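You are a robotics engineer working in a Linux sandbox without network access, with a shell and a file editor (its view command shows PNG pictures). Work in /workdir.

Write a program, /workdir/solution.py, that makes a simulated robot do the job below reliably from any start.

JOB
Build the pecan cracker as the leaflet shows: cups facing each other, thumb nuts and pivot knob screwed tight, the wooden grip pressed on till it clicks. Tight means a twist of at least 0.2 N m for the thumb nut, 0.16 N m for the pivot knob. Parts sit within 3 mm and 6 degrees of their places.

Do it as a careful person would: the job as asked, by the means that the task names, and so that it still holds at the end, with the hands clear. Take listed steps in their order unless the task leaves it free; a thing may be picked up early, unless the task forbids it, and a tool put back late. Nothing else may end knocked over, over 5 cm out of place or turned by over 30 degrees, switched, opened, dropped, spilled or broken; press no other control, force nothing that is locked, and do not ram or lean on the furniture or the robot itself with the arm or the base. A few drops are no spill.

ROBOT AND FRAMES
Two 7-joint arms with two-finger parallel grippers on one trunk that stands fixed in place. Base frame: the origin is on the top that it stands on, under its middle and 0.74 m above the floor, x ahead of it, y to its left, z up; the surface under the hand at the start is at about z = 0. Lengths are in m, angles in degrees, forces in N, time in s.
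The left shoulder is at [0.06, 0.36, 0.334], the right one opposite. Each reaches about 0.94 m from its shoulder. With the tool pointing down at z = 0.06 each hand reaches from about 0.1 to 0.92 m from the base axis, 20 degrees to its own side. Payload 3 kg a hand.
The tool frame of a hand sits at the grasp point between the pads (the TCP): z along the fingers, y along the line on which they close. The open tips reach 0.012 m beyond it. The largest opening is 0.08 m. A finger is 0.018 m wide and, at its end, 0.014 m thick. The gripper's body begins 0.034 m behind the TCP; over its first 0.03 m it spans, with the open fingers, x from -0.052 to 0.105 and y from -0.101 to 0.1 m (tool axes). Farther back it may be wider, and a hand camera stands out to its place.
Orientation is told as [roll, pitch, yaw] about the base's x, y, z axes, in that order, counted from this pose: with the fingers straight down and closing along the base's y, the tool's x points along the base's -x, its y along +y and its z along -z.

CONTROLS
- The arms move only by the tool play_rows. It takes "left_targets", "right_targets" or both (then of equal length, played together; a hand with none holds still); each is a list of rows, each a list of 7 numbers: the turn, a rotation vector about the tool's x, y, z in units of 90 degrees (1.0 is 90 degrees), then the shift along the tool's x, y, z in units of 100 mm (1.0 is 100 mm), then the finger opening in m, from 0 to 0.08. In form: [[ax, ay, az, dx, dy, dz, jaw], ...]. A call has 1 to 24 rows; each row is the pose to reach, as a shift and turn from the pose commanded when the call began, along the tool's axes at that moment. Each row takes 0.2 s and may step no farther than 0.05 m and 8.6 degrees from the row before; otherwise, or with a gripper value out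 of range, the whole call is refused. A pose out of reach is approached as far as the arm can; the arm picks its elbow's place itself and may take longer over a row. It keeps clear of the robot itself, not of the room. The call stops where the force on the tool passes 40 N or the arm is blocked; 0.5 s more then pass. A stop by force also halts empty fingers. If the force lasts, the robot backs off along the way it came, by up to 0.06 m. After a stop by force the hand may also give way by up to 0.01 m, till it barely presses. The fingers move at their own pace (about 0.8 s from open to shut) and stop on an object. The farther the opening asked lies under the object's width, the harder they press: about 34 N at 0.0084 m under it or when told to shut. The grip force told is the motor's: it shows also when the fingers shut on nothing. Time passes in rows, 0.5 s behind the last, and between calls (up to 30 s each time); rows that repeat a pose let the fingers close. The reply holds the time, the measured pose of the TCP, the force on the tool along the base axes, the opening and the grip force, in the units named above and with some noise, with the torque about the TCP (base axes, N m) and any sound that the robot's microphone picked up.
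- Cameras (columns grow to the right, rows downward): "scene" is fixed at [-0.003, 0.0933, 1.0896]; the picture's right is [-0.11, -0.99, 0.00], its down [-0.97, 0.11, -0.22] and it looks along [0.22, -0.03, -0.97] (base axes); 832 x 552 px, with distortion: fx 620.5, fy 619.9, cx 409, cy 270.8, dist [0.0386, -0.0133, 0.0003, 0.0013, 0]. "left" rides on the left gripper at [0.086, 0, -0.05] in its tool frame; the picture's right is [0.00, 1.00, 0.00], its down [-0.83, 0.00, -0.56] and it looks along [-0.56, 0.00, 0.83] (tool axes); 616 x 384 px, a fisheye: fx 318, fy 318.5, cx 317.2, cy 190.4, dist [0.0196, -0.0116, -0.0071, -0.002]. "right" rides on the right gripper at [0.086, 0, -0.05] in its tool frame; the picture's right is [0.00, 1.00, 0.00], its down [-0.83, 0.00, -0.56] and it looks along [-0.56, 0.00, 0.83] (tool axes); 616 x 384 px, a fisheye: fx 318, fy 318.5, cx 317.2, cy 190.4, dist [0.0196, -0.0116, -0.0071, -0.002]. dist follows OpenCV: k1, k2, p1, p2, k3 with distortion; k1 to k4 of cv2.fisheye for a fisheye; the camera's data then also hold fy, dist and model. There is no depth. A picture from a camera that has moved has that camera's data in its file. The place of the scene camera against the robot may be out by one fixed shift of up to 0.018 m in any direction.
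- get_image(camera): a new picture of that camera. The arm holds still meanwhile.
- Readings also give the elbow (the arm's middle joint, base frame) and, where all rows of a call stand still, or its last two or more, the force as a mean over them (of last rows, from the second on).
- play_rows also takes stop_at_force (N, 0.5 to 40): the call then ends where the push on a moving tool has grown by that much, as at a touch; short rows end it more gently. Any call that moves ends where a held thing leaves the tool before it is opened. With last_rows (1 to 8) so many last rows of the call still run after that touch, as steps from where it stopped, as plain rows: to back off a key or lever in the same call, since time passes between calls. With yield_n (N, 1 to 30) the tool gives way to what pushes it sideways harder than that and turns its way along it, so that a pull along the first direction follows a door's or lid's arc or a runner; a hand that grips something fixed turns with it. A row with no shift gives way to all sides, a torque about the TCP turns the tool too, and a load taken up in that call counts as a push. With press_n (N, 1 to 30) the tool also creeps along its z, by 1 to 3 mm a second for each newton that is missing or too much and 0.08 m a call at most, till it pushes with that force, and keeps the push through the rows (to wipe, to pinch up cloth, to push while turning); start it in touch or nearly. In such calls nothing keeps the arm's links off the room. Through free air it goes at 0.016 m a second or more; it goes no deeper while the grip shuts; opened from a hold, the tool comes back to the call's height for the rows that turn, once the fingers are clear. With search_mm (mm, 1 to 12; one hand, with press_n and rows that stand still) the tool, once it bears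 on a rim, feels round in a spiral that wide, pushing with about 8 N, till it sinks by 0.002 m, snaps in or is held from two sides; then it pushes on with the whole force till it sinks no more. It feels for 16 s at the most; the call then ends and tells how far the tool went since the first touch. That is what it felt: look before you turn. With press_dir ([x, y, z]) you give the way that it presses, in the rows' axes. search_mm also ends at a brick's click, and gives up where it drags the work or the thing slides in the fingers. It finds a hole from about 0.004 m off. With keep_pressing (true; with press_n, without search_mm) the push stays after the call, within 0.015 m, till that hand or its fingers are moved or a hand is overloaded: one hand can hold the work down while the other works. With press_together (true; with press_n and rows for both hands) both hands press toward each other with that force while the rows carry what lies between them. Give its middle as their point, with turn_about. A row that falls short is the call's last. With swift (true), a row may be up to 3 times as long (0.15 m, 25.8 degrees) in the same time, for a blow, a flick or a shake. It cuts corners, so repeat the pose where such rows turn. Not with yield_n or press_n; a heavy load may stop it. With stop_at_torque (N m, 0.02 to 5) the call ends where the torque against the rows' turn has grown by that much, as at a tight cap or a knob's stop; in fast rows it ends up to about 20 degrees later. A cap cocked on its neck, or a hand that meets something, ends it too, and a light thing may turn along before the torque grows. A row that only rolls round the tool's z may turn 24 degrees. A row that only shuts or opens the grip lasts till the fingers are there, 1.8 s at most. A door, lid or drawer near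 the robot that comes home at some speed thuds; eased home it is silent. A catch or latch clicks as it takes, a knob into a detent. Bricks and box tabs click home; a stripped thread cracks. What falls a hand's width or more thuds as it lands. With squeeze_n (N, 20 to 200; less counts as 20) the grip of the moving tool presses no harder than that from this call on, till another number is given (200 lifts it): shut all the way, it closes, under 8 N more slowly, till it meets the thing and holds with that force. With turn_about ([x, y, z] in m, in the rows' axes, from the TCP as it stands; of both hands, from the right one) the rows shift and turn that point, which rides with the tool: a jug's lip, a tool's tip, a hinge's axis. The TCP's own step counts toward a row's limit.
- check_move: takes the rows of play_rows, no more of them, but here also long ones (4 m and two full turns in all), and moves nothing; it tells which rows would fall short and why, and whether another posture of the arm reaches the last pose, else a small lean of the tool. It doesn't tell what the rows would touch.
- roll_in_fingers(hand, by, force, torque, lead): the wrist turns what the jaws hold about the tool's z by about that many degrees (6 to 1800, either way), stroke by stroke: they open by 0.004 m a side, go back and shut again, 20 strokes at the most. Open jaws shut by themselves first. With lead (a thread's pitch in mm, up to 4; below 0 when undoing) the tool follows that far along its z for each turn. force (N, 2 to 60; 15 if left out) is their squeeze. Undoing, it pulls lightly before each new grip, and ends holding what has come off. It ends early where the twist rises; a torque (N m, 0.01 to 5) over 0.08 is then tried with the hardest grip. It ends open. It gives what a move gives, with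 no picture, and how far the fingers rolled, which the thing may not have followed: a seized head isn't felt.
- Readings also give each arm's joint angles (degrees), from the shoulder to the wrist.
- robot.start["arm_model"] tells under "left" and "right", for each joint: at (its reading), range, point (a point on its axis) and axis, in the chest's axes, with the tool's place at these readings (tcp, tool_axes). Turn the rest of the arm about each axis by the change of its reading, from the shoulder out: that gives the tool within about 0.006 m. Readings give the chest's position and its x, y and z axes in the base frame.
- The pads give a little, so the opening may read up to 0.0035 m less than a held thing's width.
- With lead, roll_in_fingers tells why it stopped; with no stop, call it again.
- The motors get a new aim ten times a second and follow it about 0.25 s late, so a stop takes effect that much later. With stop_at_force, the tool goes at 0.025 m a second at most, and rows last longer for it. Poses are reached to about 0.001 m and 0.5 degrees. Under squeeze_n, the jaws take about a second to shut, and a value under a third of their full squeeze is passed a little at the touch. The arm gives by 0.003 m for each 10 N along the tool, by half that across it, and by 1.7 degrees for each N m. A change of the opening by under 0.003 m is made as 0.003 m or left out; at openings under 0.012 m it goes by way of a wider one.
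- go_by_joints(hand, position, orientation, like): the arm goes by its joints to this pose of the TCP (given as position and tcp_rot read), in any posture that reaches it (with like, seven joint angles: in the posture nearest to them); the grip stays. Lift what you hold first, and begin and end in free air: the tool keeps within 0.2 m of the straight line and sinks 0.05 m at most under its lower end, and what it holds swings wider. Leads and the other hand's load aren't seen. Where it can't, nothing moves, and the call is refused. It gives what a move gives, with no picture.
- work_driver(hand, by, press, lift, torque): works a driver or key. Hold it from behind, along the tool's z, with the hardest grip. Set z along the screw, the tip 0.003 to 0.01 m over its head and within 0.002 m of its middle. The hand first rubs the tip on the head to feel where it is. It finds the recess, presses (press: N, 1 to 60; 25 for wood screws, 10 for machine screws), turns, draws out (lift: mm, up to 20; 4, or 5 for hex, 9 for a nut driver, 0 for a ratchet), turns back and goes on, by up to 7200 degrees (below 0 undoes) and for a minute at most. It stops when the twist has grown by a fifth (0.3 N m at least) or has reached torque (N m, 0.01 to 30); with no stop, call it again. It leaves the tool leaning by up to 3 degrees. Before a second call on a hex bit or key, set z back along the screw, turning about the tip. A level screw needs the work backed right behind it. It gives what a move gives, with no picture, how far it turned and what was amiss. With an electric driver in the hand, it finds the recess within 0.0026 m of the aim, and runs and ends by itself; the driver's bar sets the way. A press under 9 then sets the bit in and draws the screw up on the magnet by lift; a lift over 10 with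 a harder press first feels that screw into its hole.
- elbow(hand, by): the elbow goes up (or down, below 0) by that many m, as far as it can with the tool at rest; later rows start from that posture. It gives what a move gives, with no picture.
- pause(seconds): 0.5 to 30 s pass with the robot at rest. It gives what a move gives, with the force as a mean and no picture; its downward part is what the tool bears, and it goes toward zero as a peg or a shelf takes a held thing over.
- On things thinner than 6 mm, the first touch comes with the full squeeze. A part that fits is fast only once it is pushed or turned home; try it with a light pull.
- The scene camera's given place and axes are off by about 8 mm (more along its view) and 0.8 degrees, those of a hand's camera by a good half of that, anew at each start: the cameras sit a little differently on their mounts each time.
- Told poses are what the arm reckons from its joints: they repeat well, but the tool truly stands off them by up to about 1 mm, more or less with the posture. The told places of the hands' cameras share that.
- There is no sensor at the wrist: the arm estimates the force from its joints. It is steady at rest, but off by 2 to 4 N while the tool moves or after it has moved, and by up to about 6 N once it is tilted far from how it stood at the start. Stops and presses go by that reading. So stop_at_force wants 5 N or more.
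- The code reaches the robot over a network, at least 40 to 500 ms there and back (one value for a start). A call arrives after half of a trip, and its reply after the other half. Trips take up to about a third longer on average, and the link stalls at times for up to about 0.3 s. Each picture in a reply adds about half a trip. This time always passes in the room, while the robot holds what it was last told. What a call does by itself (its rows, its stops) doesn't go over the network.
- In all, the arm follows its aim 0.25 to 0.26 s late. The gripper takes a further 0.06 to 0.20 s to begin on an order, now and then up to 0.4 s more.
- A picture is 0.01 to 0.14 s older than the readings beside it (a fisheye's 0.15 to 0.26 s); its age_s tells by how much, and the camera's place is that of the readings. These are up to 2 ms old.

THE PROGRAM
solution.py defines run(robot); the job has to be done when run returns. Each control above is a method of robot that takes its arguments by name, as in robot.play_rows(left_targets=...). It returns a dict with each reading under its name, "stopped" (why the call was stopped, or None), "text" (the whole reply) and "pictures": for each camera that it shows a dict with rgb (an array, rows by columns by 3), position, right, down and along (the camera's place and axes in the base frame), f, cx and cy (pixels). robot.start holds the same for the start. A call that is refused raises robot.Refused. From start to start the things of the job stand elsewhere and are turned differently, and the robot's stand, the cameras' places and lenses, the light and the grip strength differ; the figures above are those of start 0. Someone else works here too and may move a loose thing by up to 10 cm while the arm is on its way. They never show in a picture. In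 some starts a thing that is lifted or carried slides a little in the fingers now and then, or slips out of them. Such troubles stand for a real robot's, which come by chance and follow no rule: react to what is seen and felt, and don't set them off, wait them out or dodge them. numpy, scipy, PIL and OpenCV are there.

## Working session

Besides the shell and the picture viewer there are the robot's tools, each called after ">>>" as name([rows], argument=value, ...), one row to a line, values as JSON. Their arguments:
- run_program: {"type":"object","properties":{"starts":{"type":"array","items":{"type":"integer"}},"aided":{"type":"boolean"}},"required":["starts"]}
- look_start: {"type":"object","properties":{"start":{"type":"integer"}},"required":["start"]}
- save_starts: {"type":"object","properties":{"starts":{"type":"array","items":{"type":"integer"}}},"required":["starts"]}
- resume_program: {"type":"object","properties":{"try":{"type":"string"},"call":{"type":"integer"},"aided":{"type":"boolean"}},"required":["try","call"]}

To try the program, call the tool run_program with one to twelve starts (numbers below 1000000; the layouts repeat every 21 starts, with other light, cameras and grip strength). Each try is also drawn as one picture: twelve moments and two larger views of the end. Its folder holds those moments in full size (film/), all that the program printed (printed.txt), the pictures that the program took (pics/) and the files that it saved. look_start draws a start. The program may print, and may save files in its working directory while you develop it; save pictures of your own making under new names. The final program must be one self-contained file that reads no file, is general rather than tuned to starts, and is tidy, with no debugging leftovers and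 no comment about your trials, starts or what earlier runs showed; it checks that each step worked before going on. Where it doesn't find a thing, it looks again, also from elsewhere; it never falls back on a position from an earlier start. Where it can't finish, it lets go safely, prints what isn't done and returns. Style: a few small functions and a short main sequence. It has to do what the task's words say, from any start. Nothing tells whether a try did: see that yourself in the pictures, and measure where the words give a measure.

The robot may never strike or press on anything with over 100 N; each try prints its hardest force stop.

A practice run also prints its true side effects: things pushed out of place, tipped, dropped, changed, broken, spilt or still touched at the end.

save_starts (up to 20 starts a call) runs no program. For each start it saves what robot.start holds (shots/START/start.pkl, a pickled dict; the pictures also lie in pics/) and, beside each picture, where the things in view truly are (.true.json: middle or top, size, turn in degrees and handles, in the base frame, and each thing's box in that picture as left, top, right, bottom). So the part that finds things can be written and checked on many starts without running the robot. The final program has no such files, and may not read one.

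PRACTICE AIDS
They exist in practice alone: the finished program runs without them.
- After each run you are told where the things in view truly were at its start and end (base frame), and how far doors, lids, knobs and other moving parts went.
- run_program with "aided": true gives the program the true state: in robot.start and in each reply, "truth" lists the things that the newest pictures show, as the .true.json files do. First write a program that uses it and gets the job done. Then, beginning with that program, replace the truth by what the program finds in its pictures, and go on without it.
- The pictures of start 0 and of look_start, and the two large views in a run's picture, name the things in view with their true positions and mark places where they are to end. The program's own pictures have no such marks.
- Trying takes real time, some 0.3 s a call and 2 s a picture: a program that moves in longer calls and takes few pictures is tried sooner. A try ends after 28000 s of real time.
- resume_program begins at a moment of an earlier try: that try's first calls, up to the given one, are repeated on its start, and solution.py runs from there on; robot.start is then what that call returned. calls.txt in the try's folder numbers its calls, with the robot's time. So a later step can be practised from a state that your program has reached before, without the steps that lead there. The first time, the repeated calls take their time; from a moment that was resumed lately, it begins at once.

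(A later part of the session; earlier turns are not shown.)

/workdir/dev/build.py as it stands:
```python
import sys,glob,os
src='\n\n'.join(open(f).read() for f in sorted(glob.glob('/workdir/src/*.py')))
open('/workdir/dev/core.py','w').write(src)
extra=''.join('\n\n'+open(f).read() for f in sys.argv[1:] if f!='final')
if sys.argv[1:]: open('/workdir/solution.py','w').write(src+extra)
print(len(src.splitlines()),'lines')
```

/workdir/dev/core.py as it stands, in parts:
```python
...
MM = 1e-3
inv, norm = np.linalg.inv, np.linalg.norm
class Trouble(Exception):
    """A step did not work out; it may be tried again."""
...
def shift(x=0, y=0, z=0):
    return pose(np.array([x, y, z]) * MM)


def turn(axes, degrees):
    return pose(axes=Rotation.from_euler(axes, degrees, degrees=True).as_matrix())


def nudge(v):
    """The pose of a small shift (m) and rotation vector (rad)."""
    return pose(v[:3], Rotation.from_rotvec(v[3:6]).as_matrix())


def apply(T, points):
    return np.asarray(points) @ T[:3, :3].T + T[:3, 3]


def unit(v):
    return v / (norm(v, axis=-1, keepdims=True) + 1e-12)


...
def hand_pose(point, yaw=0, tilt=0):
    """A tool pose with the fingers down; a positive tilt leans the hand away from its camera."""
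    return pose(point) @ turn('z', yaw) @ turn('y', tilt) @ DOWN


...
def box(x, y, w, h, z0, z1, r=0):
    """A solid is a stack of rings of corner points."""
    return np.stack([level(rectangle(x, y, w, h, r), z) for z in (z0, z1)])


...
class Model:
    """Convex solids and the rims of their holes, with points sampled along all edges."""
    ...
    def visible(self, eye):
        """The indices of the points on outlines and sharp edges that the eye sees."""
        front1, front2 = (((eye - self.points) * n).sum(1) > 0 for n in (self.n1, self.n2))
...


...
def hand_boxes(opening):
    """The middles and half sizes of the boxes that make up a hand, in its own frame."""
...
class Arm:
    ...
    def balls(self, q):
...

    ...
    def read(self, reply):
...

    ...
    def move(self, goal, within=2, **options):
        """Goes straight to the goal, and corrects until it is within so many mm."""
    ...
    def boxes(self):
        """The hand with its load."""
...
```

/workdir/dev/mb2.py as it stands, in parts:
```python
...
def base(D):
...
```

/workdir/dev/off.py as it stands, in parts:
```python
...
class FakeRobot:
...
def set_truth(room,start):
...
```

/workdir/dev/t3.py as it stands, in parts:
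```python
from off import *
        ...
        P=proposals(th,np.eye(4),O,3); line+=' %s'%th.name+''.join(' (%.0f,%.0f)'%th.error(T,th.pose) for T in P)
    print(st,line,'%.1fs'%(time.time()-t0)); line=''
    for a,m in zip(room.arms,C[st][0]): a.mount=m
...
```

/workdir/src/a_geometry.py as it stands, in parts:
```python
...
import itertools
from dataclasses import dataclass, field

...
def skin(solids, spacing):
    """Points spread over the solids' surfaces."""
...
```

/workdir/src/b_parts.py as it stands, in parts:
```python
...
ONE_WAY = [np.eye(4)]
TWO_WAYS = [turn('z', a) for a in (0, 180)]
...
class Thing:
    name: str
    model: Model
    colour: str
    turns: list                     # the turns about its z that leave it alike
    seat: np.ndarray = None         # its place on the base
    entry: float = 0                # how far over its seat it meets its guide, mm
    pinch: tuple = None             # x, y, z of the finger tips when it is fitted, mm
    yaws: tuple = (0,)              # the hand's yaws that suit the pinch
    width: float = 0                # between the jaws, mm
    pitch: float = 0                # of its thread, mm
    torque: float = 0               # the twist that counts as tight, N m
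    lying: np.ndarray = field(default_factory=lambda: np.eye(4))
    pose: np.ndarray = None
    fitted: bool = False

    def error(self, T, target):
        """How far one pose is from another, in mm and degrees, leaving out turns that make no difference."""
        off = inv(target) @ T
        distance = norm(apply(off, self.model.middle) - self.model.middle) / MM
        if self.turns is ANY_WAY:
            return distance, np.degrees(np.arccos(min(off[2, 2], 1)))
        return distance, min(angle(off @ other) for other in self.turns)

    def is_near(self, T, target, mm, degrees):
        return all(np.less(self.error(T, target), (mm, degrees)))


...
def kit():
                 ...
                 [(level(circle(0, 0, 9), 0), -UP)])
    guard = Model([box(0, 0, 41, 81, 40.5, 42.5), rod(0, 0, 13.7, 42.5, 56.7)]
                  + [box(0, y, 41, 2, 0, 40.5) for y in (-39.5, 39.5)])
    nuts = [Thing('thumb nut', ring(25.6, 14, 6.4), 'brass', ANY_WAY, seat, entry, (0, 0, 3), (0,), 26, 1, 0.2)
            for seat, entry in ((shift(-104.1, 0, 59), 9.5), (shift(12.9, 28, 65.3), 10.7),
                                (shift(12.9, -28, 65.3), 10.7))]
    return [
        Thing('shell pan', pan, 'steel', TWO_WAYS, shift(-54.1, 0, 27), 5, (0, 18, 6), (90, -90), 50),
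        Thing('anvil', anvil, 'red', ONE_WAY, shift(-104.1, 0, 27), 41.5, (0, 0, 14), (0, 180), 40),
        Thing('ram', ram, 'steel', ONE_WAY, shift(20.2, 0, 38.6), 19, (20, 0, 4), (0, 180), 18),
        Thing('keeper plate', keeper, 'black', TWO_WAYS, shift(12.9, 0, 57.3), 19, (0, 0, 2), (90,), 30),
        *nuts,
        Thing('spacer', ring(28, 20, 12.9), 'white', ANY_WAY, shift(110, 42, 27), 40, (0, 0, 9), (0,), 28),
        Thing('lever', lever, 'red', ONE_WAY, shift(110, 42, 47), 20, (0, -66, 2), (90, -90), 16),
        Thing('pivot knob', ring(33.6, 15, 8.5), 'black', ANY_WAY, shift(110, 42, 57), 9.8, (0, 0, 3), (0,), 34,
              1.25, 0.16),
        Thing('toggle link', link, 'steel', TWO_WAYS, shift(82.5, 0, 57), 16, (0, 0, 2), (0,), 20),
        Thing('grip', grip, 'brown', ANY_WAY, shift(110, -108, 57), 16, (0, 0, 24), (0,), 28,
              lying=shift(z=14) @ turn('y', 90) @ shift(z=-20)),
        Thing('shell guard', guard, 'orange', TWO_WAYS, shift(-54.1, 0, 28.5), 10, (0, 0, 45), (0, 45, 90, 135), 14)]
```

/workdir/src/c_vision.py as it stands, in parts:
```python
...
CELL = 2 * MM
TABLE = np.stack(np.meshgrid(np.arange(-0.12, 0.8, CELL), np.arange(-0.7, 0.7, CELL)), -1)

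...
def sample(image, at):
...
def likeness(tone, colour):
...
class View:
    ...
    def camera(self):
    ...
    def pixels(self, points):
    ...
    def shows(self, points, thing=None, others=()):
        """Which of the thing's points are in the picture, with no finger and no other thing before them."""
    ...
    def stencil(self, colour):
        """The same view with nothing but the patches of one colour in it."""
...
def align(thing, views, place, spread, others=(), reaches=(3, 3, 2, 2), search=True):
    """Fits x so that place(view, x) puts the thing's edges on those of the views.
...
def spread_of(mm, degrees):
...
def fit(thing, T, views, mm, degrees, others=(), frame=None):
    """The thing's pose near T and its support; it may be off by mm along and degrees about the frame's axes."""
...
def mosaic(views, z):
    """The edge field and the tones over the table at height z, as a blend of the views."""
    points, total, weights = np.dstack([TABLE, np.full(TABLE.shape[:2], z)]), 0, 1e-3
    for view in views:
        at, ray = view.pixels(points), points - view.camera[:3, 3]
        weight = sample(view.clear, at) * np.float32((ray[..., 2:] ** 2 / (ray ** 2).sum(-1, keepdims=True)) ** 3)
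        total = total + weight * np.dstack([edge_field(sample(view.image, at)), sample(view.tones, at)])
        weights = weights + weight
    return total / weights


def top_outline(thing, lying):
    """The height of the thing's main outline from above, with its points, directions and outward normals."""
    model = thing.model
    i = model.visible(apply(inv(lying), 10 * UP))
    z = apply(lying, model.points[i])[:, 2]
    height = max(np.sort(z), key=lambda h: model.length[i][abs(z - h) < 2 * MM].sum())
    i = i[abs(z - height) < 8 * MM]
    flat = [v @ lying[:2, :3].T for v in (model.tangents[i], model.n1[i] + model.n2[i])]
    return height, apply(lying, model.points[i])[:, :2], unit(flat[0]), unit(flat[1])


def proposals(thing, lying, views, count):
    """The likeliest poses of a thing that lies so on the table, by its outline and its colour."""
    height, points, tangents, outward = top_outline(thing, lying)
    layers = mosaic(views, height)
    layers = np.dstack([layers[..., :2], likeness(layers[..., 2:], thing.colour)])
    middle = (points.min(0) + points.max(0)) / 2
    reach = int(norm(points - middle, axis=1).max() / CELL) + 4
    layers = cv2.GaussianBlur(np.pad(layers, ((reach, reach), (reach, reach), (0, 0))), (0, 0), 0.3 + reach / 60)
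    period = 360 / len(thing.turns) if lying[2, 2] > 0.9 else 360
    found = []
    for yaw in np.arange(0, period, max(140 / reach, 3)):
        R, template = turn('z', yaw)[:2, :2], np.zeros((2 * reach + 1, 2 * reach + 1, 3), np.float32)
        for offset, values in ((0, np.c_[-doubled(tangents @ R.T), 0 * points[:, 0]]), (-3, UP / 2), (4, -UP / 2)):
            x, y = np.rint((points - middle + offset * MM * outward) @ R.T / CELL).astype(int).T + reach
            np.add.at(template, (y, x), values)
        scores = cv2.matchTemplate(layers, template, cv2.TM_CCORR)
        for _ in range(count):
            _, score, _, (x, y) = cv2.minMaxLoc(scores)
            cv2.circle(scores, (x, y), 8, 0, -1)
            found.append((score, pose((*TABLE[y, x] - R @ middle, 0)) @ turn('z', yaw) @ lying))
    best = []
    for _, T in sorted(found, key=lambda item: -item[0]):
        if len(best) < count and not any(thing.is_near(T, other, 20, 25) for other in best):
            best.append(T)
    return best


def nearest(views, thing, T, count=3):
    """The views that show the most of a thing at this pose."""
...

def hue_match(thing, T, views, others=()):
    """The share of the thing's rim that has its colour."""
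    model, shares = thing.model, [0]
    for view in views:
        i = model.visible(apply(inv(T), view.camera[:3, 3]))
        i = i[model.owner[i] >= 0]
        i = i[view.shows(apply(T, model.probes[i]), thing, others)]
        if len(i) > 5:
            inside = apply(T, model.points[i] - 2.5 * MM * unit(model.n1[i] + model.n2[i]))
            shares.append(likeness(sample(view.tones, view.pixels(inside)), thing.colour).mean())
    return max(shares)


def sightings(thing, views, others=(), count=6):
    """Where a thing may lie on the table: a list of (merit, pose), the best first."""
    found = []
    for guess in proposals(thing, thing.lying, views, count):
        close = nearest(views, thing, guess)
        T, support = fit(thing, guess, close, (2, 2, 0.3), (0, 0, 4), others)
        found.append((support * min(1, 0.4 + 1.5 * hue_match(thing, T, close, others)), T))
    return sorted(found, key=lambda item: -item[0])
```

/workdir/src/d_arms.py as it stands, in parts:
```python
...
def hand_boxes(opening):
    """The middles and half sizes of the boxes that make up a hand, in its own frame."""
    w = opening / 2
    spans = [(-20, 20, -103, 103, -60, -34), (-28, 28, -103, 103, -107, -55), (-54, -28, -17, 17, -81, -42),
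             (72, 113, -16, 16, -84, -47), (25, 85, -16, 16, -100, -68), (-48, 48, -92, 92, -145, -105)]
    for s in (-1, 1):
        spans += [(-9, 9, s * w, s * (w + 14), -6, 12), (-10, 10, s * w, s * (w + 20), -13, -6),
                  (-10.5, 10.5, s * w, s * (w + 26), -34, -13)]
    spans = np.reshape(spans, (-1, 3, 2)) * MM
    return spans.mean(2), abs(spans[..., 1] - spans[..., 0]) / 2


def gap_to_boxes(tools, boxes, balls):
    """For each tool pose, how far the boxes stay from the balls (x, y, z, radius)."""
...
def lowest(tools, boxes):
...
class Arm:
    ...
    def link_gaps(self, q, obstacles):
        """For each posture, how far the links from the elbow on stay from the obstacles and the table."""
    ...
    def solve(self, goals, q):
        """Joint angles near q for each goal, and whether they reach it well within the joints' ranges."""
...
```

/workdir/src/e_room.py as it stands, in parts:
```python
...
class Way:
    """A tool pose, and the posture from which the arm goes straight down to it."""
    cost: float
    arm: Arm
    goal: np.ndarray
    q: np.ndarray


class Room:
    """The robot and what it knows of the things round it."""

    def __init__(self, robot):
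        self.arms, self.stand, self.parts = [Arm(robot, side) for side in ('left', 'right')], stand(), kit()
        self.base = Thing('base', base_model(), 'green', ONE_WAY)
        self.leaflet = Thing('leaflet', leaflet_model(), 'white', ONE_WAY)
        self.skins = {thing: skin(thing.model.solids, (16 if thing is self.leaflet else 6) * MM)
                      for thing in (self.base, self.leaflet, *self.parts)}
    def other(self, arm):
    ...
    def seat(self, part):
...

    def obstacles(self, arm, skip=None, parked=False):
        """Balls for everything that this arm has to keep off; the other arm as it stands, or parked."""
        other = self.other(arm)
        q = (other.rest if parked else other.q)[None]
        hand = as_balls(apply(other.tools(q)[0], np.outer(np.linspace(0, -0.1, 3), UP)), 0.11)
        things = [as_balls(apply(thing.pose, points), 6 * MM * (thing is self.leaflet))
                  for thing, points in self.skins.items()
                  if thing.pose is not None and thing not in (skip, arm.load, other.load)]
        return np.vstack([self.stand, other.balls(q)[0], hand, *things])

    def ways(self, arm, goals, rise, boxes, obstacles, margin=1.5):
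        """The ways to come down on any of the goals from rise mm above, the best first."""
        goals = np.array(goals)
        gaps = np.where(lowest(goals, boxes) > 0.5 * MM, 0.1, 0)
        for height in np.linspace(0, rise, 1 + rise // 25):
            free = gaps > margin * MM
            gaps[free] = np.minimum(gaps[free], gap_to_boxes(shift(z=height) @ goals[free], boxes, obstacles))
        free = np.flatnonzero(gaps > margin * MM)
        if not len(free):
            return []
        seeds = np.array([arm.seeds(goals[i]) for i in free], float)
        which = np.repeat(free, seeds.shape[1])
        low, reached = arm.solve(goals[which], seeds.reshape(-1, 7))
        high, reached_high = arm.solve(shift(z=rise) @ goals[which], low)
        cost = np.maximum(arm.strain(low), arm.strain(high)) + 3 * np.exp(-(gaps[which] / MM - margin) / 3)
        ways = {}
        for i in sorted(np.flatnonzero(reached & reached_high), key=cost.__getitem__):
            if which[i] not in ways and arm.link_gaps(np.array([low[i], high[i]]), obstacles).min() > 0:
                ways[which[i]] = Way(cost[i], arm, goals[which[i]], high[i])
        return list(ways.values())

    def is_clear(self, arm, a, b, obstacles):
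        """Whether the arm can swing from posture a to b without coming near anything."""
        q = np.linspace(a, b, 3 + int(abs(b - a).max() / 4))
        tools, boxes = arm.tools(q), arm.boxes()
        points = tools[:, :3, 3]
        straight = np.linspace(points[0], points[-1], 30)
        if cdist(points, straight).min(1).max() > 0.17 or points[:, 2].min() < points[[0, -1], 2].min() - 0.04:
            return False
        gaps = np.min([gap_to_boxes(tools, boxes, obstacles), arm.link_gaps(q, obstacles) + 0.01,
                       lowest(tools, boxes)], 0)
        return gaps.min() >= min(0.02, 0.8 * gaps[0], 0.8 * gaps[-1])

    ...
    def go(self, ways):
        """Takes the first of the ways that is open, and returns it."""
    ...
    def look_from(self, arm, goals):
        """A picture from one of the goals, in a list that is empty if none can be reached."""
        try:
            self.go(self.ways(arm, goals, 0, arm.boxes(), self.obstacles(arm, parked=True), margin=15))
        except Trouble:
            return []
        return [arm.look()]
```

```bash
cd /workdir && export OPENBLAS_NUM_THREADS=1 && python3 - <<'E'
p='/workdir/src/c_vision.py'; s=open(p).read()
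s=s.replace("""    height = max(np.sort(z), key""","""    height = max(z[z < 0.06], key""")
a=s.index("def hue_match"); b=s.index("def sightings")
s=s[:a]+'''def hue_match(thing, T, views, others=()):
    """How well the colours just inside the thing's edges are its own, from 0 to 1."""
    model, colours = thing.model, thing.colour.split()
    shares = np.zeros(len(colours))
    for view in views:
        i = model.visible(apply(inv(T), view.camera[:3, 3]))
        i = i[view.shows(apply(T, model.probes[i]), thing, others)]
        for solid, colour in enumerate(colours):
            k = i[model.owner[i] == solid]
            if len(k) > 5:
                inside = apply(T, model.points[k] - 2.5 * MM * unit(model.n1[k] + model.n2[k]))
                shares[solid] = max(shares[solid], likeness(sample(view.tones, view.pixels(inside)), colour).mean())
    return np.minimum(1, 2.5 * shares).mean()


'''+s[b:]
s=s.replace("support * min(1, 0.4 + 1.5 * hue_match(thing, T, close, others))","support * (0.4 + 0.6 * hue_match(thing, T, close, others))")
s=s.replace("likeness(layers[..., 2:], thing.colour)","likeness(layers[..., 2:], thing.colour.split()[0])")
s=s.replace("""    for view in views:
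        at, ray = view.pixels(points), points - view.camera[:3, 3]
        weight = sample(view.clear, at) * np.float32((ray[..., 2:] ** 2 / (ray ** 2).sum(-1, keepdims=True)) ** 3)
""","""    for view in views:
        at = cv2.resize(np.float32(view.pixels(points)), None, fx=4, fy=4)
        weight = cv2.resize(np.float32(unit(points - view.camera[:3, 3])[..., 2] ** 6), None, fx=4, fy=4)
        weight = sample(view.clear, at) * weight[..., None]
""")
s=s.replace("""    points, total, weights = np.dstack([TABLE, np.full(TABLE.shape[:2], z)]), 0, 1e-3
""","""    coarse = cv2.resize(TABLE, None, fx=0.25, fy=0.25)
    points, total, weights = np.dstack([coarse, np.full(coarse.shape[:2], z)]), 0, 1e-3
""")
s=s.replace("TABLE = np.stack(np.meshgrid(np.arange(-0.12, 0.8, CELL), np.arange(-0.7, 0.7, CELL)), -1)","TABLE = CELL * np.stack(np.meshgrid(np.arange(-60, 392), np.arange(-344, 344)), -1)")
open(p,'w').write(s)
p='/workdir/src/b_parts.py'; s=open(p).read()
s=s.replace("anvil, 'red',","anvil, 'red brass',").replace("ram, 'steel',","ram, 'steel brass',").replace("    colour: str\n","    colour: str                     # of its first solids, one word each\n")
s=s.replace("np.arccos(min(off[2, 2], 1))","np.arccos(np.clip(off[2, 2], -1, 1))")
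open(p,'w').write(s)
E
python3 dev/build.py; cd dev; python3 - <<'E'
s=open('t3.py').read()
s=s.replace("    print(st,line,","    T,sup=fit(th,P[0],O,(10,10,0),(0,0,2)); line+=' fit %.2f (%.0f,%.1f)'%(sup,*th.error(T,th.pose))\n    print(st,line,")
open('t3.py','w').write(s)
E
(python3 t3.py 16 4 1 13 14 > /tmp/o1 &  python3 t3.py 15 19 2 20 9 > /tmp/o2; wait); cat /tmp/o1 /tmp/o2 | sed 's/plate.*guard/.. guard/'
```

```text
841 lines
16  base (5,2) (5,178) (25,175) leaflet (10,1) (47,2) (978,88) fit 0.76 (6,0.0) 7.0s
    pan 0.79/0.45 anvil 0.68/0.47 ram 0.73/0.43 .. guard 0.72/0.15 31.9s
4  base (8,2) (8,178) (30,10) leaflet (12,2) (15,1) (787,88) fit 0.81 (10,0.6) 8.9s
    pan 0.70/0.53 anvil 0.73/0.44 ram 0.68/0.41 .. guard 0.78/0.21 35.5s
1  base (7,1) (7,179) (20,2) leaflet (8,1) (549,80) (720,100) fit 0.72 (5,0.1) 9.0s
    pan 0.72/0.36 anvil 0.78/0.50 ram 0.66/0.40 .. guard 0.69/0.19 33.2s
13  base (9,1) (9,179) (245,155) leaflet (9,1) (29,2) (181,179) fit 0.85 (8,0.1) 8.0s
    pan 0.77/0.36 anvil 0.71/0.45 ram 0.78/0.44 .. guard 0.76/0.28 29.6s
14  base (4,0) (4,180) (50,180) leaflet (17,2) (819,85) (826,85) fit 0.70 (15,0.8) 8.7s
    pan 0.82/0.43 anvil 0.72/0.44 ram 0.71/0.41 .. guard 0.74/0.23 35.0s
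15  base (5,1) (5,179) (23,10) leaflet (5,1) (637,97) (811,83) fit 0.81 (7,0.3) 6.9s
    pan 0.73/0.39 anvil 0.70/0.43 ram 0.67/0.41 .. guard 0.83/0.13 31.5s
19  base (7,0) (7,180) (23,3) leaflet (7,1) (689,88) (27,4) fit 0.76 (6,0.3) 8.8s
    pan 0.76/0.35 anvil 0.74/0.47 ram 0.71/0.42 .. guard 0.75/0.25 35.8s
2  base (7,0) (7,180) (26,6) leaflet (8,0) (651,90) (496,180) fit 0.77 (6,0.0) 9.0s
    pan 0.78/0.35 anvil 0.78/0.48 ram 0.67/0.40 .. guard 0.73/0.30 34.0s
20  base (8,1) (8,179) (18,4) leaflet (9,1) (594,92) (576,92) fit 0.66 (3,0.2) 8.0s
    pan 0.78/0.35 anvil 0.72/0.45 ram 0.68/0.38 .. guard 0.77/0.16 30.0s
9  base (5,1) (5,179) (272,173) leaflet (4,1) (522,86) (682,94) fit 0.82 (3,0.9) 9.1s
    pan 0.78/0.22 anvil 0.78/0.50 ram 0.72/0.40 .. guard 0.75/0.18 35.3s
```

```bash
cd /workdir && export OPENBLAS_NUM_THREADS=1 && cat > src/f_find.py <<'E'
# ---------------------------------------------------------------- finding things

LOOKOUTS = [(0.46, 0.14, 0, 34), (0.25, 0.14, -20, 34), (0.14, 0.13, -55, 45), (0.29, 0.38, 0, 42),
            (0.22, 0.56, 40, 40), (0.48, 0.45, 0, 34)]
PLATE = Thing('plate', Model([box(0, 0, 279.6, 139.7, 22, 27)], spacing=4 * MM), 'green', TWO_WAYS)


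def find_base(room):
    """Finds the base and the leaflet from high above."""
    views = []
    for count, (x, y) in enumerate(((0.44, 0.15), (0.44, -0.1), (0.35, -0.3), (0.35, 0.3))):
        views += room.look_from(room.arms[y < -0.2], [hand_pose((x, y, 0.36), 0, 22)])
        if count == 0 or not views:
            continue
        best = {}
        for thing in (room.base, room.leaflet):
            guesses = proposals(thing, thing.lying, views, 3)
            best[thing] = max((fit(thing, T, nearest(views, thing, T, 1), (6, 6, 5), (0, 0, 2), room.fitted())
                               for T in guesses[:1] + [guesses[0] @ turn('z', 180)] * (thing is room.base)),
                              key=lambda found: found[1])
        if min(support for _, support in best.values()) > 0.4:
            room.set_base(shift(z=-best[room.base][0][2, 3] / MM) @ best[room.base][0])
            room.leaflet.pose = shift(z=-best[room.leaflet][0][2, 3] / MM) @ best[room.leaflet][0]
            return
    raise Trouble('the base or the leaflet is not to be seen')


def base_views(room, arm):
    """Pictures of the base from four sides."""
    views = []
    for k, quarter in enumerate((-90, 0, 90, 180)):
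        point = apply(room.base.pose, (0.04 * (-1) ** (k // 2), 0, 0.14))
        x, y, _ = point - arm.pivots[0]
        yaw = np.degrees(np.arctan2(y, x)) - arm.sign * quarter
        views += room.look_from(arm, [hand_pose(point + step, yaw) for step in
                                      ((0, 0, 0), (-0.03, 0, 0.03), (0.04, 0, 0.03), (0, -0.06 * arm.sign, 0.02))][
                                     :4 if k < 0 else None])
    return views


def table_views(room, arm, lookouts=LOOKOUTS, height=0.22):
    return [view for x, y, yaw, tilt in lookouts
            for view in room.look_from(arm, [hand_pose((x, arm.sign * y, height), arm.sign * yaw, tilt)])]


def calibrate(room, arm, views):
    """Fits the base's pose and the camera's mount to the views; returns the support."""
    spread = np.r_[spread_of((10, 10, 0), (0, 0, 3)), spread_of(8, 1)]
    for thing, pictures, reaches in ((PLATE, [view.stencil('green') for view in views], (30, 24, 16, 12, 8, 5, 3)),
                                     (room.base, views, (5, 4, 3, 2, 2))):
        x, support = align(thing, pictures, lambda view, x: inv(view.camera @ nudge(x[6:])) @ room.base.pose @ nudge(x),
                           spread, reaches=reaches, search=False)
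        room.base.pose, arm.mount = room.base.pose @ nudge(x), arm.mount @ nudge(x[6:])
    return support


def spot(room, part, views):
    """Looks for the part in the views, away from where other parts are known to be."""
    taken = [other.middle() for other in room.parts if other is not part and other.pose is not None]
    for merit, T in sightings(part, views, [room.base] + room.fitted()):
        if merit > 0.5 and all(norm((apply(T, part.model.middle) - point)[:2]) > 0.015 for point in taken):
            part.pose = T
            return True
    return False


def survey(room):
    """Calibrates both cameras and finds what lies on the table."""
    for arm in room.arms:
        arm.move(shift(-40, 0, 70) @ arm.tool)
    find_base(room)
    views = []
    for arm in room.arms:
        for attempt in range(3):
            close, wide = base_views(room, arm), table_views(room, arm)
            if len(close) > 2 and calibrate(room, arm, close + wide) > 0.5:
                break
            arm.mount = np.eye(4)
            find_base(room)
        else:
            raise Trouble('a camera could not be calibrated')
        views += wide
    room.leaflet.pose = fit(room.leaflet, room.leaflet.pose, views, (5, 5, 0), (0, 0, 1))[0]
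    for part in room.parts:
        spot(room, part, views)


def seek(room, part, point):
    """Looks for a part from more and more places, first over the point."""
    part.pose, views = None, []
    places = [(arm, (x, y, yaw, tilt), height) for height in (0.2, 0.3) for arm in room.arms
              for x, y, yaw, tilt in LOOKOUTS]
    places.sort(key=lambda p: norm((p[1][0] - 0.04, p[0].sign * p[1][1]) - point[:2]) + 10 * p[2])
    for count, (arm, lookout, height) in enumerate(places):
        views += table_views(room, arm, [lookout], height)
        if count in (0, 1, 3, 7, 11, 23) and views and spot(room, part, views):
            return
    raise Trouble('it is nowhere to be seen')


def check_base(room, views):
    """Fits the base anew, since it may have been pushed."""
    for mm, degrees in ((1.5, 0.7), (8, 4)):
        T, support = fit(room.base, room.base.pose, views, (mm, mm, 0.7), (0.05, 0.05, degrees), room.fitted())
        if support > 0.4:
            return room.set_base(T)
    raise Trouble('the base is not where it was')
E
sed -i 's/(0, -0.06 \* arm.sign, 0.02))\]\[$/(0, -0.06 * arm.sign, 0.02))])/; /:4 if k < 0 else None/d' src/f_find.py
cat > src/g_handle.py <<'E'
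# ---------------------------------------------------------------- handling parts

HOVER = 65


@dataclass
class Hold:
    """A way to take a part: the tool's pose in the part's frame, and the jaws' width on it."""
    tool: np.ndarray
    width: float
    cost: float = 0


def hold_of(part, yaw, tilt=0, along=0, skew=0):
    x, y, z = apply(part.lying, np.array(part.pinch) * MM) / MM
    tips = z if part.lying[2, 2] > 0.9 else 2
    height = tips + 12 * np.cos(np.radians(tilt)) + 9 * abs(np.sin(np.radians(tilt)))
    tool = shift(x, y, height) @ turn('z', yaw) @ shift(along) @ hand_pose((0, 0, 0), skew, tilt)
    return Hold(inv(part.lying) @ tool, part.width, abs(tilt) / 40 + abs(along) / 30 + abs(skew) / 10)


def fitting_holds(part):
    """The holds with which a part can go straight to its seat."""
    if part.lying[2, 2] < 0.9:
        return [hold_of(part, yaw, tilt) for yaw, tilt in ((0, 45), (0, 30), (180, -20), (180, -10))]
    return [hold_of(part, yaw) for yaw in part.yaws]


def rough_holds(part):
    """The holds that do for moving a part to a better place."""
    yaws = part.yaws if part.lying[2, 2] > 0.9 else (0, 180)
    return [hold_of(part, yaw, tilt, along, skew) for yaw in yaws for tilt in (0, 15, 30, 45, -15)
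            for along in (0,) for skew in (0,)]


def pick_ways(room, arm, part, hold):
    turns = part.turns if part.lying[2, 2] > 0.9 else ONE_WAY
    ways = room.ways(arm, [part.pose @ other @ hold.tool for other in turns], HOVER,
                     hand_boxes(min(hold.width + 18, 80)), room.obstacles(arm, parked=True))
    for way in ways:
        way.cost, way.width = way.cost + hold.cost, hold.width
    return ways


def seat_ways(room, arm, part, tool, width):
    return room.ways(arm, [room.seat(part) @ other @ tool for other in part.turns], int(part.entry) + 35,
                     hand_boxes(width + 8), room.obstacles(arm, skip=part, parked=True), margin=1)


def direct_ways(room, part):
    """The ways to take the part from which the same hand can fit it, the best first."""
    found = []
    for arm, hold in itertools.product(room.arms, fitting_holds(part)):
        picks = pick_ways(room, arm, part, hold)
        seats = picks and seat_ways(room, arm, part, hold.tool, hold.width)
        for way in picks if seats else []:
            way.cost += seats[0].cost
            found.append(way)
    return sorted(found, key=lambda way: way.cost)


def rough_ways(room, part):
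    found = [way for arm in room.arms for hold in rough_holds(part) for way in pick_ways(room, arm, part, hold)]
    return sorted(found, key=lambda way: way.cost)
E
python3 - <<'E'
p='/workdir/src/e_room.py'; s=open(p).read()
s=s.replace("""    def obstacles(self""","""    def fitted(self):
        return [part for part in self.parts if part.fitted]

    def set_base(self, T):
        for part in self.fitted():
            part.pose = T @ inv(self.base.pose) @ part.pose
        self.base.pose = T

    def obstacles(self""")
s=s.replace("""    q: np.ndarray

""","""    q: np.ndarray
    width: float = 0

""",1)
open(p,'w').write(s)
p='/workdir/src/b_parts.py'; s=open(p).read()
s=s.replace("""    def error(self""","""    def middle(self):
        return apply(self.pose, self.model.middle)

    def error(self""")
open(p,'w').write(s)
E
python3 dev/build.py; cd dev; cat > t4.py <<'E'
from off import *
for st in [int(a) for a in sys.argv[1:]] or range(21):
    room=Room(FakeRobot(st)); set_truth(room,st); t0=time.time(); line=''
    for p in room.parts:
        n=p.name.split()[-1][:4]
        if p.pose is None: line+=f' {n}?'
        else:
            W=direct_ways(room,p)
            if W: line+=f' {n}:{W[0].arm.side[0]}{W[0].cost:.1f}'
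            else:
                R=rough_ways(room,p); s=any(seat_ways(room,a,p,h.tool,h.width) for a in room.arms for h in fitting_holds(p))
                line+=f' {n.upper()}:'+(f'[{R[0].arm.side[0]}{R[0].cost:.1f}]' if R else '[NONE]')+('' if s else 'NOSEAT')
        p.pose=room.seat(p); p.fitted=True
    print(st,line,'%.0fs'%(time.time()-t0),flush=True)
E
(python3 t4.py $(seq 0 10) > /tmp/o1 &  python3 t4.py $(seq 11 20) > /tmp/o2; wait); cat /tmp/o1 /tmp/o2
```

```text
1027 lines
0  PAN:[l0.4]NOSEAT anvi:r0.6 RAM:[r1.3] plat:l5.1 nut:r1.8 nut:r2.1 nut:r1.5 spac:l0.5 LEVE:[NONE] knob:l1.0 link:r1.0 grip:r6.6 guar:r1.5 6s
1  PAN:[l0.3]NOSEAT ANVI:[r1.1] ram:r1.5 plat:l2.3 nut:l1.9 nut:l3.8 NUT:[r1.7] spac:r1.2 LEVE:[NONE] knob:r0.8 link:l1.6 grip:l2.6 GUAR:[l2.2] 8s
2  PAN:[r0.3]NOSEAT anvi:r0.5 ram:l1.6 plat:r2.8 NUT:[r0.6] nut:r1.6 nut:r1.6 spac:l0.5 LEVE:[l1.1] knob:r3.3 link:l1.1 grip:l1.0 guar:l2.7 7s
3  PAN:[r0.4]NOSEAT anvi:l0.6 ram:l1.6 PLAT:[l0.7] nut:l5.5 NUT:[l1.0] nut:r1.7 spac:l0.5 LEVE:[l1.9] knob:l0.9 link:r1.4 grip:l1.3 guar:r1.1 5s
4  PAN:[r0.3]NOSEAT anvi:r0.5 ram:l1.6 PLAT:[l0.7] nut:r1.9 nut:l1.5 nut:l2.0 spac:r4.2 LEVE:[r1.0] knob:l0.9 link:l1.6 grip:r1.8 guar:r1.5 6s
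5  PAN:[r0.4]NOSEAT ANVI:[l1.6] ram:r2.4 plat:l5.0 NUT:[r0.8] nut:r1.5 nut:r1.6 spac:l0.8 LEVE:[NONE] knob:l1.0 link:l0.9 grip:l1.2 guar:l1.4 7s
6  PAN:[NONE]NOSEAT anvi:r0.4 ram:r2.7 plat:l2.0 nut:r1.8 nut:r1.6 nut:r1.7 spac:l0.5 leve:l0.3 knob:l1.1 link:r3.6 grip:l1.4 guar:l1.3 6s
7  PAN:[r0.3]NOSEAT anvi:l0.9 ram:l1.6 plat:r4.8 NUT:[r1.1] NUT:[r2.3] nut:r1.5 spac:r0.6 leve:l0.3 knob:l0.9 link:r3.3 grip:l0.6 guar:l1.6 7s
8  PAN:[r0.5]NOSEAT ANVI:[r0.3] RAM:[l2.4] plat:l2.3 nut:r1.9 nut:l1.5 nut:l1.9 spac:r2.0 LEVE:[NONE] knob:r4.4 LINK:[r2.0] GRIP:[r4.1] guar:l1.1 5s
9  PAN:[r0.4]NOSEAT anvi:l0.7 ram:l6.1 PLAT:[NONE] nut:r1.8 nut:l1.5 nut:r1.9 spac:r2.8 leve:l1.6 knob:l0.8 link:r4.6 grip:l2.2 guar:r1.2 6s
10  PAN:[r0.3]NOSEAT anvi:l3.6 ram:r1.6 plat:r2.0 NUT:[r0.6] nut:r1.5 nut:r1.8 spac:l0.5 leve:l0.6 knob:l0.8 LINK:[NONE] GRIP:[NONE] GUAR:[r2.3] 9s
11  PAN:[r0.7]NOSEAT anvi:l5.6 ram:r1.6 plat:l2.1 nut:r1.8 nut:r1.5 NUT:[r0.6] spac:r0.9 leve:l0.3 knob:r1.1 link:r1.1 grip:l0.9 guar:r1.4 9s
12  PAN:[r0.8]NOSEAT anvi:r0.5 RAM:[NONE] plat:l2.0 nut:r2.1 nut:r1.6 nut:l1.6 spac:l0.6 LEVE:[l3.3] knob:r1.1 link:l0.9 grip:r2.2 guar:r1.1 7s
13  PAN:[l0.5]NOSEAT anvi:r0.5 ram:r1.8 plat:l2.0 nut:l2.1 nut:r1.6 nut:r1.8 spac:l0.6 leve:l0.7 knob:r1.9 LINK:[NONE] GRIP:[l0.7] GUAR:[r1.5] 6s
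14  PAN:[r0.3]NOSEAT anvi:l0.5 ram:l1.5 PLAT:[l1.1] nut:l1.8 nut:r2.3 NUT:[l1.6] spac:r3.5 LEVE:[r1.2] KNOB:[r1.2] link:r1.2 GRIP:[r3.5] guar:l1.1 6s
15  PAN:[r0.4]NOSEAT anvi:r0.4 ram:l2.6 PLAT:[l0.8] nut:l2.8 NUT:[r1.8] nut:r1.6 spac:r0.6 leve:l0.3 knob:l0.8 link:l2.5 grip:l1.0 guar:r1.2 6s
16  PAN:[l0.5]NOSEAT ANVI:[l0.9] ram:l4.7 plat:l5.9 NUT:[l1.2] nut:r1.6 nut:r1.5 spac:l0.5 leve:r0.3 knob:l1.0 link:l1.0 GRIP:[NONE] guar:l6.4 6s
17  PAN:[r0.3]NOSEAT anvi? RAM:[l0.8] PLAT:[l1.2] nut:l2.2 nut:l1.5 nut:r1.6 spac:r1.1 LEVE:[l0.8] knob:l0.9 link? grip:l1.2 guar:r1.2 6s
18  PAN:[l2.0]NOSEAT ANVI:[l2.4] RAM:[NONE] plat:r2.1 nut:r1.8 nut:l1.8 nut:l4.9 spac:r0.7 leve:l0.4 knob:l0.9 link:l1.0 grip:l0.6 guar:l2.6 7s
19  PAN:[l0.3]NOSEAT anvi:r0.8 ram:l1.5 PLAT:[NONE] nut:l1.9 nut:l1.6 nut:r1.6 spac:r4.8 LEVE:[r1.2] knob:r3.5 link:r1.1 GRIP:[r0.7] guar:r1.4 5s
20  PAN:[r0.3]NOSEAT ANVI:[NONE] RAM:[NONE] PLAT:[l1.1] nut:r2.0 nut:r1.6 nut:r1.5 spac:l0.5 leve:l0.3 knob:l0.8 link:l0.9 GRIP:[NONE] guar:l1.5 7s
```

```bash
cd /workdir && export OPENBLAS_NUM_THREADS=1 && python3 - <<'E'
p='/workdir/src/g_handle.py'; s=open(p).read()
a=s.index("@dataclass\nclass Hold"); 
s=s[:a]+'''@dataclass
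class Hold:
    """A way to take a part: the tool's pose in the part's frame, and the jaws' width on it."""
    tool: np.ndarray
    width: float
    cost: float = 0


def pinch_pose(x, y, tips, yaw, tilt):
    """The tool's pose with the lowest corners of the fingers at the height tips (all in mm)."""
    height = tips + 12 * np.cos(np.radians(tilt)) + 9 * abs(np.sin(np.radians(tilt)))
    return hand_pose(np.array([x, y, height]) * MM, yaw, tilt)


def fitting_holds(part):
    """The holds with which a part can go straight to its seat."""
    if part.lies_on_side():
        return [Hold(inv(part.lying) @ pinch_pose(*part.pinch, yaw, tilt), part.width)
                for yaw, tilt in ((0, 45), (0, 30), (180, -20), (180, -10))]
    return [Hold(pinch_pose(*part.pinch, yaw, 0), part.width) for yaw in part.yaws]


def rough_holds(part):
    """The holds that do for moving a part to a better place, the surest first."""
    points = apply(part.lying, skin(part.model.solids, 1.5 * MM)) / MM
    middle, holds = points.mean(0), []
    heights = {2, 2 if part.lies_on_side() else max(2, points[:, 2].max() - 12)}
    for yaw, tips in itertools.product(range(0, 360, 15), heights):
        R = turn('z', yaw)[:2, :2]
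        x, y = ((points[points[:, 2] > tips + 2] - middle)[:, :2] @ R).T
        for along in np.arange(-72, 73, 8):
            halves = [y[abs(x - along + side) < 4] for side in (-4, 4)]
            if min(map(len, halves)) < 10:
                continue
            low, high = np.array([(half.min(), half.max()) for half in halves]).T
            width, across = high.max() - low.min(), (high.max() + low.min()) / 2
            slant = (np.ptp(low) + np.ptp(high)) / 16
            if width < 76 and slant < 0.7:
                cost = 8 * slant + np.hypot(along, across) / 15 + 3 * (width < 12) + 2 * (width > 66)
                holds += [Hold(inv(part.lying) @ pinch_pose(*middle[:2] + R @ (along, across), tips, yaw, tilt), width,
                               cost + abs(tilt) / 30) for tilt in (0, 15, 30, 45, -15)]
    return sorted(holds, key=lambda hold: hold.cost)


def pick_ways(room, arm, part, holds):
    """The ways for an arm to come down on the part with any of the holds."""
    obstacles, found = room.obstacles(arm, parked=True), []
    for hold in holds:
        for slack in (18, 8):
            opening = min(hold.width + slack, 80)
            ways = room.ways(arm, [part.pose @ hold.tool], HOVER, hand_boxes(opening), obstacles)
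            found += [replace(way, cost=way.cost + hold.cost + 1.5 * (slack < 18), hold=hold, opening=opening)
                      for way in ways]
    return sorted(found, key=lambda way: way.cost)


def seat_ways(room, arm, part, tool, width):
    return room.ways(arm, [room.seat(part) @ other @ tool for other in part.turns], int(part.entry) + 35,
                     hand_boxes(width + 8), room.obstacles(arm, skip=part, parked=True), margin=1)


def direct_ways(room, part):
    """The ways to take the part from which the same hand can fit it, the best first."""
    found = []
    for arm, hold in itertools.product(room.arms, fitting_holds(part)):
        seats = seat_ways(room, arm, part, hold.tool, hold.width)
        if seats:
            found += pick_ways(room, arm, part, [Hold(other @ hold.tool, hold.width, seats[0].cost)
                                                 for other in (ONE_WAY if part.lies_on_side() else part.turns)])
    return sorted(found, key=lambda way: way.cost)


def rough_ways(room, part):
    holds, found = rough_holds(part), []
    for k in range(0, len(holds), 20):
        found += [way for arm in room.arms for way in pick_ways(room, arm, part, holds[k:k + 20])]
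        if sum(way.cost < holds[k].cost + 2 for way in found) > 2:
            break
    return sorted(found, key=lambda way: way.cost)
'''
open(p,'w').write(s)
p='/workdir/src/e_room.py'; s=open(p).read()
s=s.replace("    width: float = 0\n","    hold: object = None\n    opening: float = 80\n",1)
open(p,'w').write(s)
p='/workdir/src/b_parts.py'; s=open(p).read()
s=s.replace("""    def middle(self):""","""    def lies_on_side(self):
        return self.lying[2, 2] < 0.9

    def middle(self):""").replace("16, (0, 0, 24), (0,), 28,","16, (4, 0, 3), (0,), 28,").replace("when it is fitted, mm","as it lies, when it is taken to be fitted, mm")
open(p,'w').write(s)
p='/workdir/src/a_geometry.py'; s=open(p).read()
s=s.replace("dataclass, field","dataclass, field, replace")
open(p,'w').write(s)
E
python3 dev/build.py; cd dev; cat >> off.py <<'E'
def why(tool,boxes,balls,ref=np.eye(4)):
    local=apply(inv(tool),balls[:,:3]); d=norm(np.maximum(abs(local[:,None]-boxes[0])-boxes[1],0),axis=2)-balls[:,3:]
    i,j=np.unravel_index(d.argmin(),d.shape); return 'gap %.1f box %d at %s'%(d[i,j]*1e3,j,apply(inv(ref),balls[i,:3])*1e3)
E
python3 - <<'E'
from off import *
room=Room(FakeRobot(0)); set_truth(room,0); a=room.arms[0]
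for p in room.parts:
    for h in fitting_holds(p):
        r=sorted([why(room.seat(p)@S@h.tool,hand_boxes(h.width+8),room.obstacles(a,p,True),room.base.pose) for S in p.turns],key=lambda s:float(s.split()[1]))
        print(p.name,r[-1],'|',r[0])
    p.pose=room.seat(p); p.fitted=True
E
```

```text
1051 lines
shell pan gap 0.7 box 11 at [ -1.9  -24.75  57.3 ] | gap 0.7 box 8 at [-1.9  9.7 57.3]
shell pan gap 0.7 box 8 at [ -1.9  -24.75  57.3 ] | gap 0.7 box 11 at [-1.9  14.72 57.3 ]
anvil gap 9.4 box 6 at [-112.07  -25.5    31.6 ] | gap 9.4 box 6 at [-112.07  -25.5    31.6 ]
anvil gap 9.4 box 9 at [-112.07  -25.5    31.6 ] | gap 9.4 box 9 at [-112.07  -25.5    31.6 ]
ram gap 3.5 box 6 at [ 27.7  -24.75  47.2 ] | gap 3.5 box 6 at [ 27.7  -24.75  47.2 ]
ram gap 3.5 box 9 at [ 27.7  -24.75  47.2 ] | gap 3.5 box 9 at [ 27.7  -24.75  47.2 ]
keeper plate gap 2.7 box 6 at [-18.37  -8.85  56.6 ] | gap 2.7 box 9 at [-18.37  -8.85  56.6 ]
thumb nut gap 3.0 box 6 at [-115.3  -20.    59. ] | gap 3.0 box 6 at [-109.7  -20.    59. ]
thumb nut gap 3.6 box 6 at [-2.1  19.92 65.3 ] | gap 3.0 box 6 at [ 4.33  1.63 65.3 ]
thumb nut gap 3.6 box 6 at [ -2.1 -37.   65.3] | gap 3.0 box 9 at [ 4.33 -8.13 65.3 ]
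spacer gap 9.0 box 9 at [111.71  67.26  27.  ] | gap 2.7 box 0 at [ 9.2  25.87 79.3 ]
lever gap 15.7 box 0 at [  9.2  -30.13  79.3 ] | gap 15.7 box 0 at [  9.2  -30.13  79.3 ]
lever gap 15.7 box 0 at [  9.2  -30.13  79.3 ] | gap 15.7 box 0 at [  9.2  -30.13  79.3 ]
pivot knob gap 5.8 box 9 at [123.86  50.    57.  ] | gap 2.7 box 6 at [112.     3.46  61.23]
toggle link gap 5.8 box 7 at [95.45 33.6  72.  ] | gap 5.8 box 10 at [95.45 33.6  72.  ]
grip gap 13.9 box 9 at [ 102.15 -112.08   57.  ] | gap 0.0 box 3 at [98.69 30.69 57.  ]
grip gap 14.0 box 9 at [ 106.  -108.    69.7] | gap 0.0 box 3 at [150.   -20.74  19.  ]
grip gap 14.1 box 9 at [ 114.  -108.    69.7] | gap 0.0 box 1 at [  9.59 -40.36  79.3 ]
grip gap 14.2 box 9 at [ 114.  -108.    69.7] | gap 0.0 box 1 at [  9.9 -28.   74.1]
shell guard gap 22.1 box 9 at [-34.5   -2.29  56.15] | gap 22.1 box 6 at [-34.5   -2.29  56.15]
shell guard gap 15.7 box 6 at [-93.01   6.4   73.  ] | gap 15.7 box 9 at [-93.01   6.4   73.  ]
shell guard gap 12.2 box 6 at [-91.3   0.   73. ] | gap 12.2 box 9 at [-91.3   0.   73. ]
shell guard gap 15.7 box 6 at [-93.01  -6.4   73.  ] | gap 15.7 box 9 at [-93.01  -6.4   73.  ]
```

```bash
cd /workdir && export OPENBLAS_NUM_THREADS=1 && python3 - <<'E'
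p='/workdir/src/e_room.py'; s=open(p).read()
a=s.index("@dataclass\nclass Way"); b=s.index("class Room")
s=s[:a]+'''@dataclass
class Way:
    """A tool pose with an opening (mm), and the posture q from which an arm goes straight down to it."""
    arm: Arm
    goal: np.ndarray
    opening: float = 80
    cost: float = 0
    hold: object = None
    q: np.ndarray = None


def cheapest(ways):
    return sorted(ways, key=lambda way: way.cost)


'''+s[b:]
a=s.index("    def ways("); b=s.index("    def is_clear")
s=s[:a]+'''    def feasible(self, wishes, rise, margin, skip=None):
        """Those of an arm's ways that are open from rise mm above, with their postures, the best first."""
        arm = wishes[0].arm
        obstacles, free = self.obstacles(arm, skip, parked=True), []
        for way in wishes:
            boxes, gap = hand_boxes(way.opening), 100
            for height in np.linspace(0, rise, 1 + int(rise / 25)):
                if gap > margin:
                    gap = min(gap, gap_to_boxes([shift(z=height) @ way.goal], boxes, obstacles)[0] / MM)
            if gap > margin and lowest(way.goal[None], boxes) > 0.5 * MM:
                free.append(replace(way, cost=way.cost + 3 * np.exp((margin - gap) / 2)))
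        if not free:
            return []
        seeds = np.array([arm.seeds(way.goal) for way in free], float)
        which = np.repeat(np.arange(len(free)), seeds.shape[1])
        goals = np.array([way.goal for way in free])[which]
        low, reached = arm.solve(goals, seeds.reshape(-1, 7))
        high, reached_high = arm.solve(shift(z=rise) @ goals, low)
        strain = np.maximum(arm.strain(low), arm.strain(high))
        for i in sorted(np.flatnonzero(reached & reached_high), key=strain.__getitem__):
            way = free[which[i]]
            if way.q is None and arm.link_gaps(np.array([low[i], high[i]]), obstacles).min() > 0:
                way.q, way.cost = high[i], way.cost + strain[i]
        return cheapest(way for way in free if way.q is not None)

'''+s[b:]
s=s.replace("self.go(self.ways(arm, goals, 0, arm.boxes(), self.obstacles(arm, parked=True), margin=15))","self.go(self.feasible([Way(arm, goal, cost=k) for k, goal in enumerate(goals)], 0, 15))")
open(p,'w').write(s)
p='/workdir/src/g_handle.py'; s=open(p).read()
a=s.index("def pick_ways")
s=s[:a]+'''def pick_ways(room, arm, part, holds):
    return room.feasible([Way(arm, part.pose @ hold.tool, min(hold.width + slack, 80), hold.cost + cost, hold)
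                          for hold in holds for slack, cost in ((18, 0), (9, 1))], HOVER, 1.5)


def seat_ways(room, arm, part, hold):
    return room.feasible([Way(arm, room.seat(part) @ other @ hold.tool, hold.width + 7) for other in part.turns],
                         part.entry + 30, 1, skip=part)


def direct_ways(room, part):
    """The ways to take the part from which the same hand can fit it, the best first."""
    found = []
    for arm, hold in itertools.product(room.arms, fitting_holds(part)):
        seats = seat_ways(room, arm, part, hold)
        if seats:
            found += pick_ways(room, arm, part, [Hold(other @ hold.tool, hold.width, seats[0].cost)
                                                 for other in (ONE_WAY if part.lies_on_side() else part.turns)])
    return cheapest(found)


def rough_ways(room, part):
    holds, found = rough_holds(part), []
    for k in range(0, len(holds), 30):
        found += [way for arm in room.arms for way in pick_ways(room, arm, part, holds[k:k + 30])]
        if sum(way.cost < holds[k].cost + 3 for way in found) > 3:
            break
    return cheapest(found)
'''
open(p,'w').write(s)
p='/workdir/src/d_arms.py'; s=open(p).read()
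s=s.replace("""(-10, 10, s * w, s * (w + 20), -13, -6),
                  (-10.5, 10.5, s * w, s * (w + 26), -34, -13)]""","""(-10, 10, s * w, s * (w + 20), -15, -6),
                  (-10.5, 10.5, s * w, s * (w + 26), -34, -15)]""")
open(p,'w').write(s)
E
python3 dev/build.py; cd dev; sed -i 's/seat_ways(room,a,p,h.tool,h.width)/seat_ways(room,a,p,h)/; s/if W: line+=f. {n}:{W\[0\].arm.side\[0\]}{W\[0\].cost:.1f}./if W: line+=f" {n}:{W[0].arm.side[0]}{W[0].cost:.1f}"*int(W[0].cost>4)/' t4.py
(python3 t4.py $(seq 0 10) > /tmp/o1 &  python3 t4.py $(seq 11 20) > /tmp/o2; wait); cat /tmp/o1 /tmp/o2
```

```text
1052 lines
0  RAM:[r0.6] plat:l4.5 LEVE:[l2.2] grip:r5.9 12s
1  ANVI:[r0.9] NUT:[r2.0] LEVE:[l2.0] GUAR:[l3.3] 15s
2  NUT:[r0.8] LEVE:[l1.2] 12s
3  PLAT:[l0.6] nut:l4.9 NUT:[l2.9] LEVE:[r1.7] 12s
4  PLAT:[l0.6] LEVE:[r1.0] 11s
5  ANVI:[l2.4] plat:l4.4 NUT:[r0.9] LEVE:[l5.8] 16s
6  PAN:[r3.6] 11s
7  plat:r4.0 NUT:[r1.4] NUT:[r2.4] 13s
8  ANVI:[r0.2] RAM:[l0.6] LEVE:[l2.2] LINK:[r2.2] GRIP:[l1.0] 14s
9  ram:l5.4 PLAT:[l2.2] link:r4.1 11s
10  NUT:[r0.7] LINK:[r2.9] GRIP:[l0.3] GUAR:[l2.4] 14s
11  pan:r4.6 anvi:l5.1 NUT:[r0.8] 11s
12  pan:l5.4 RAM:[r2.3] LEVE:[l2.0] 12s
13  LINK:[l4.3] GRIP:[l1.4] GUAR:[r1.3] 14s
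14  PLAT:[l1.2] NUT:[l2.0] LEVE:[r1.4] KNOB:[r1.6] GRIP:[r3.6] 16s
15  PLAT:[l0.7] NUT:[r2.1] 12s
16  pan:l4.6 ANVI:[l0.9] ram:l4.0 plat:l5.3 NUT:[l2.2] GRIP:[NONE] guar:l6.0 13s
17  anvi? RAM:[l0.7] PLAT:[l1.2] LEVE:[l0.7] link? 11s
18  PAN:[l2.4] ANVI:[l2.4] RAM:[r5.9] nut:l4.4 14s
19  PLAT:[l6.7] spac:r4.5 LEVE:[r1.3] GRIP:[r0.3] 14s
20  ANVI:[l3.4] RAM:[r6.5] PLAT:[l1.1] GRIP:[l0.8] 22s
```

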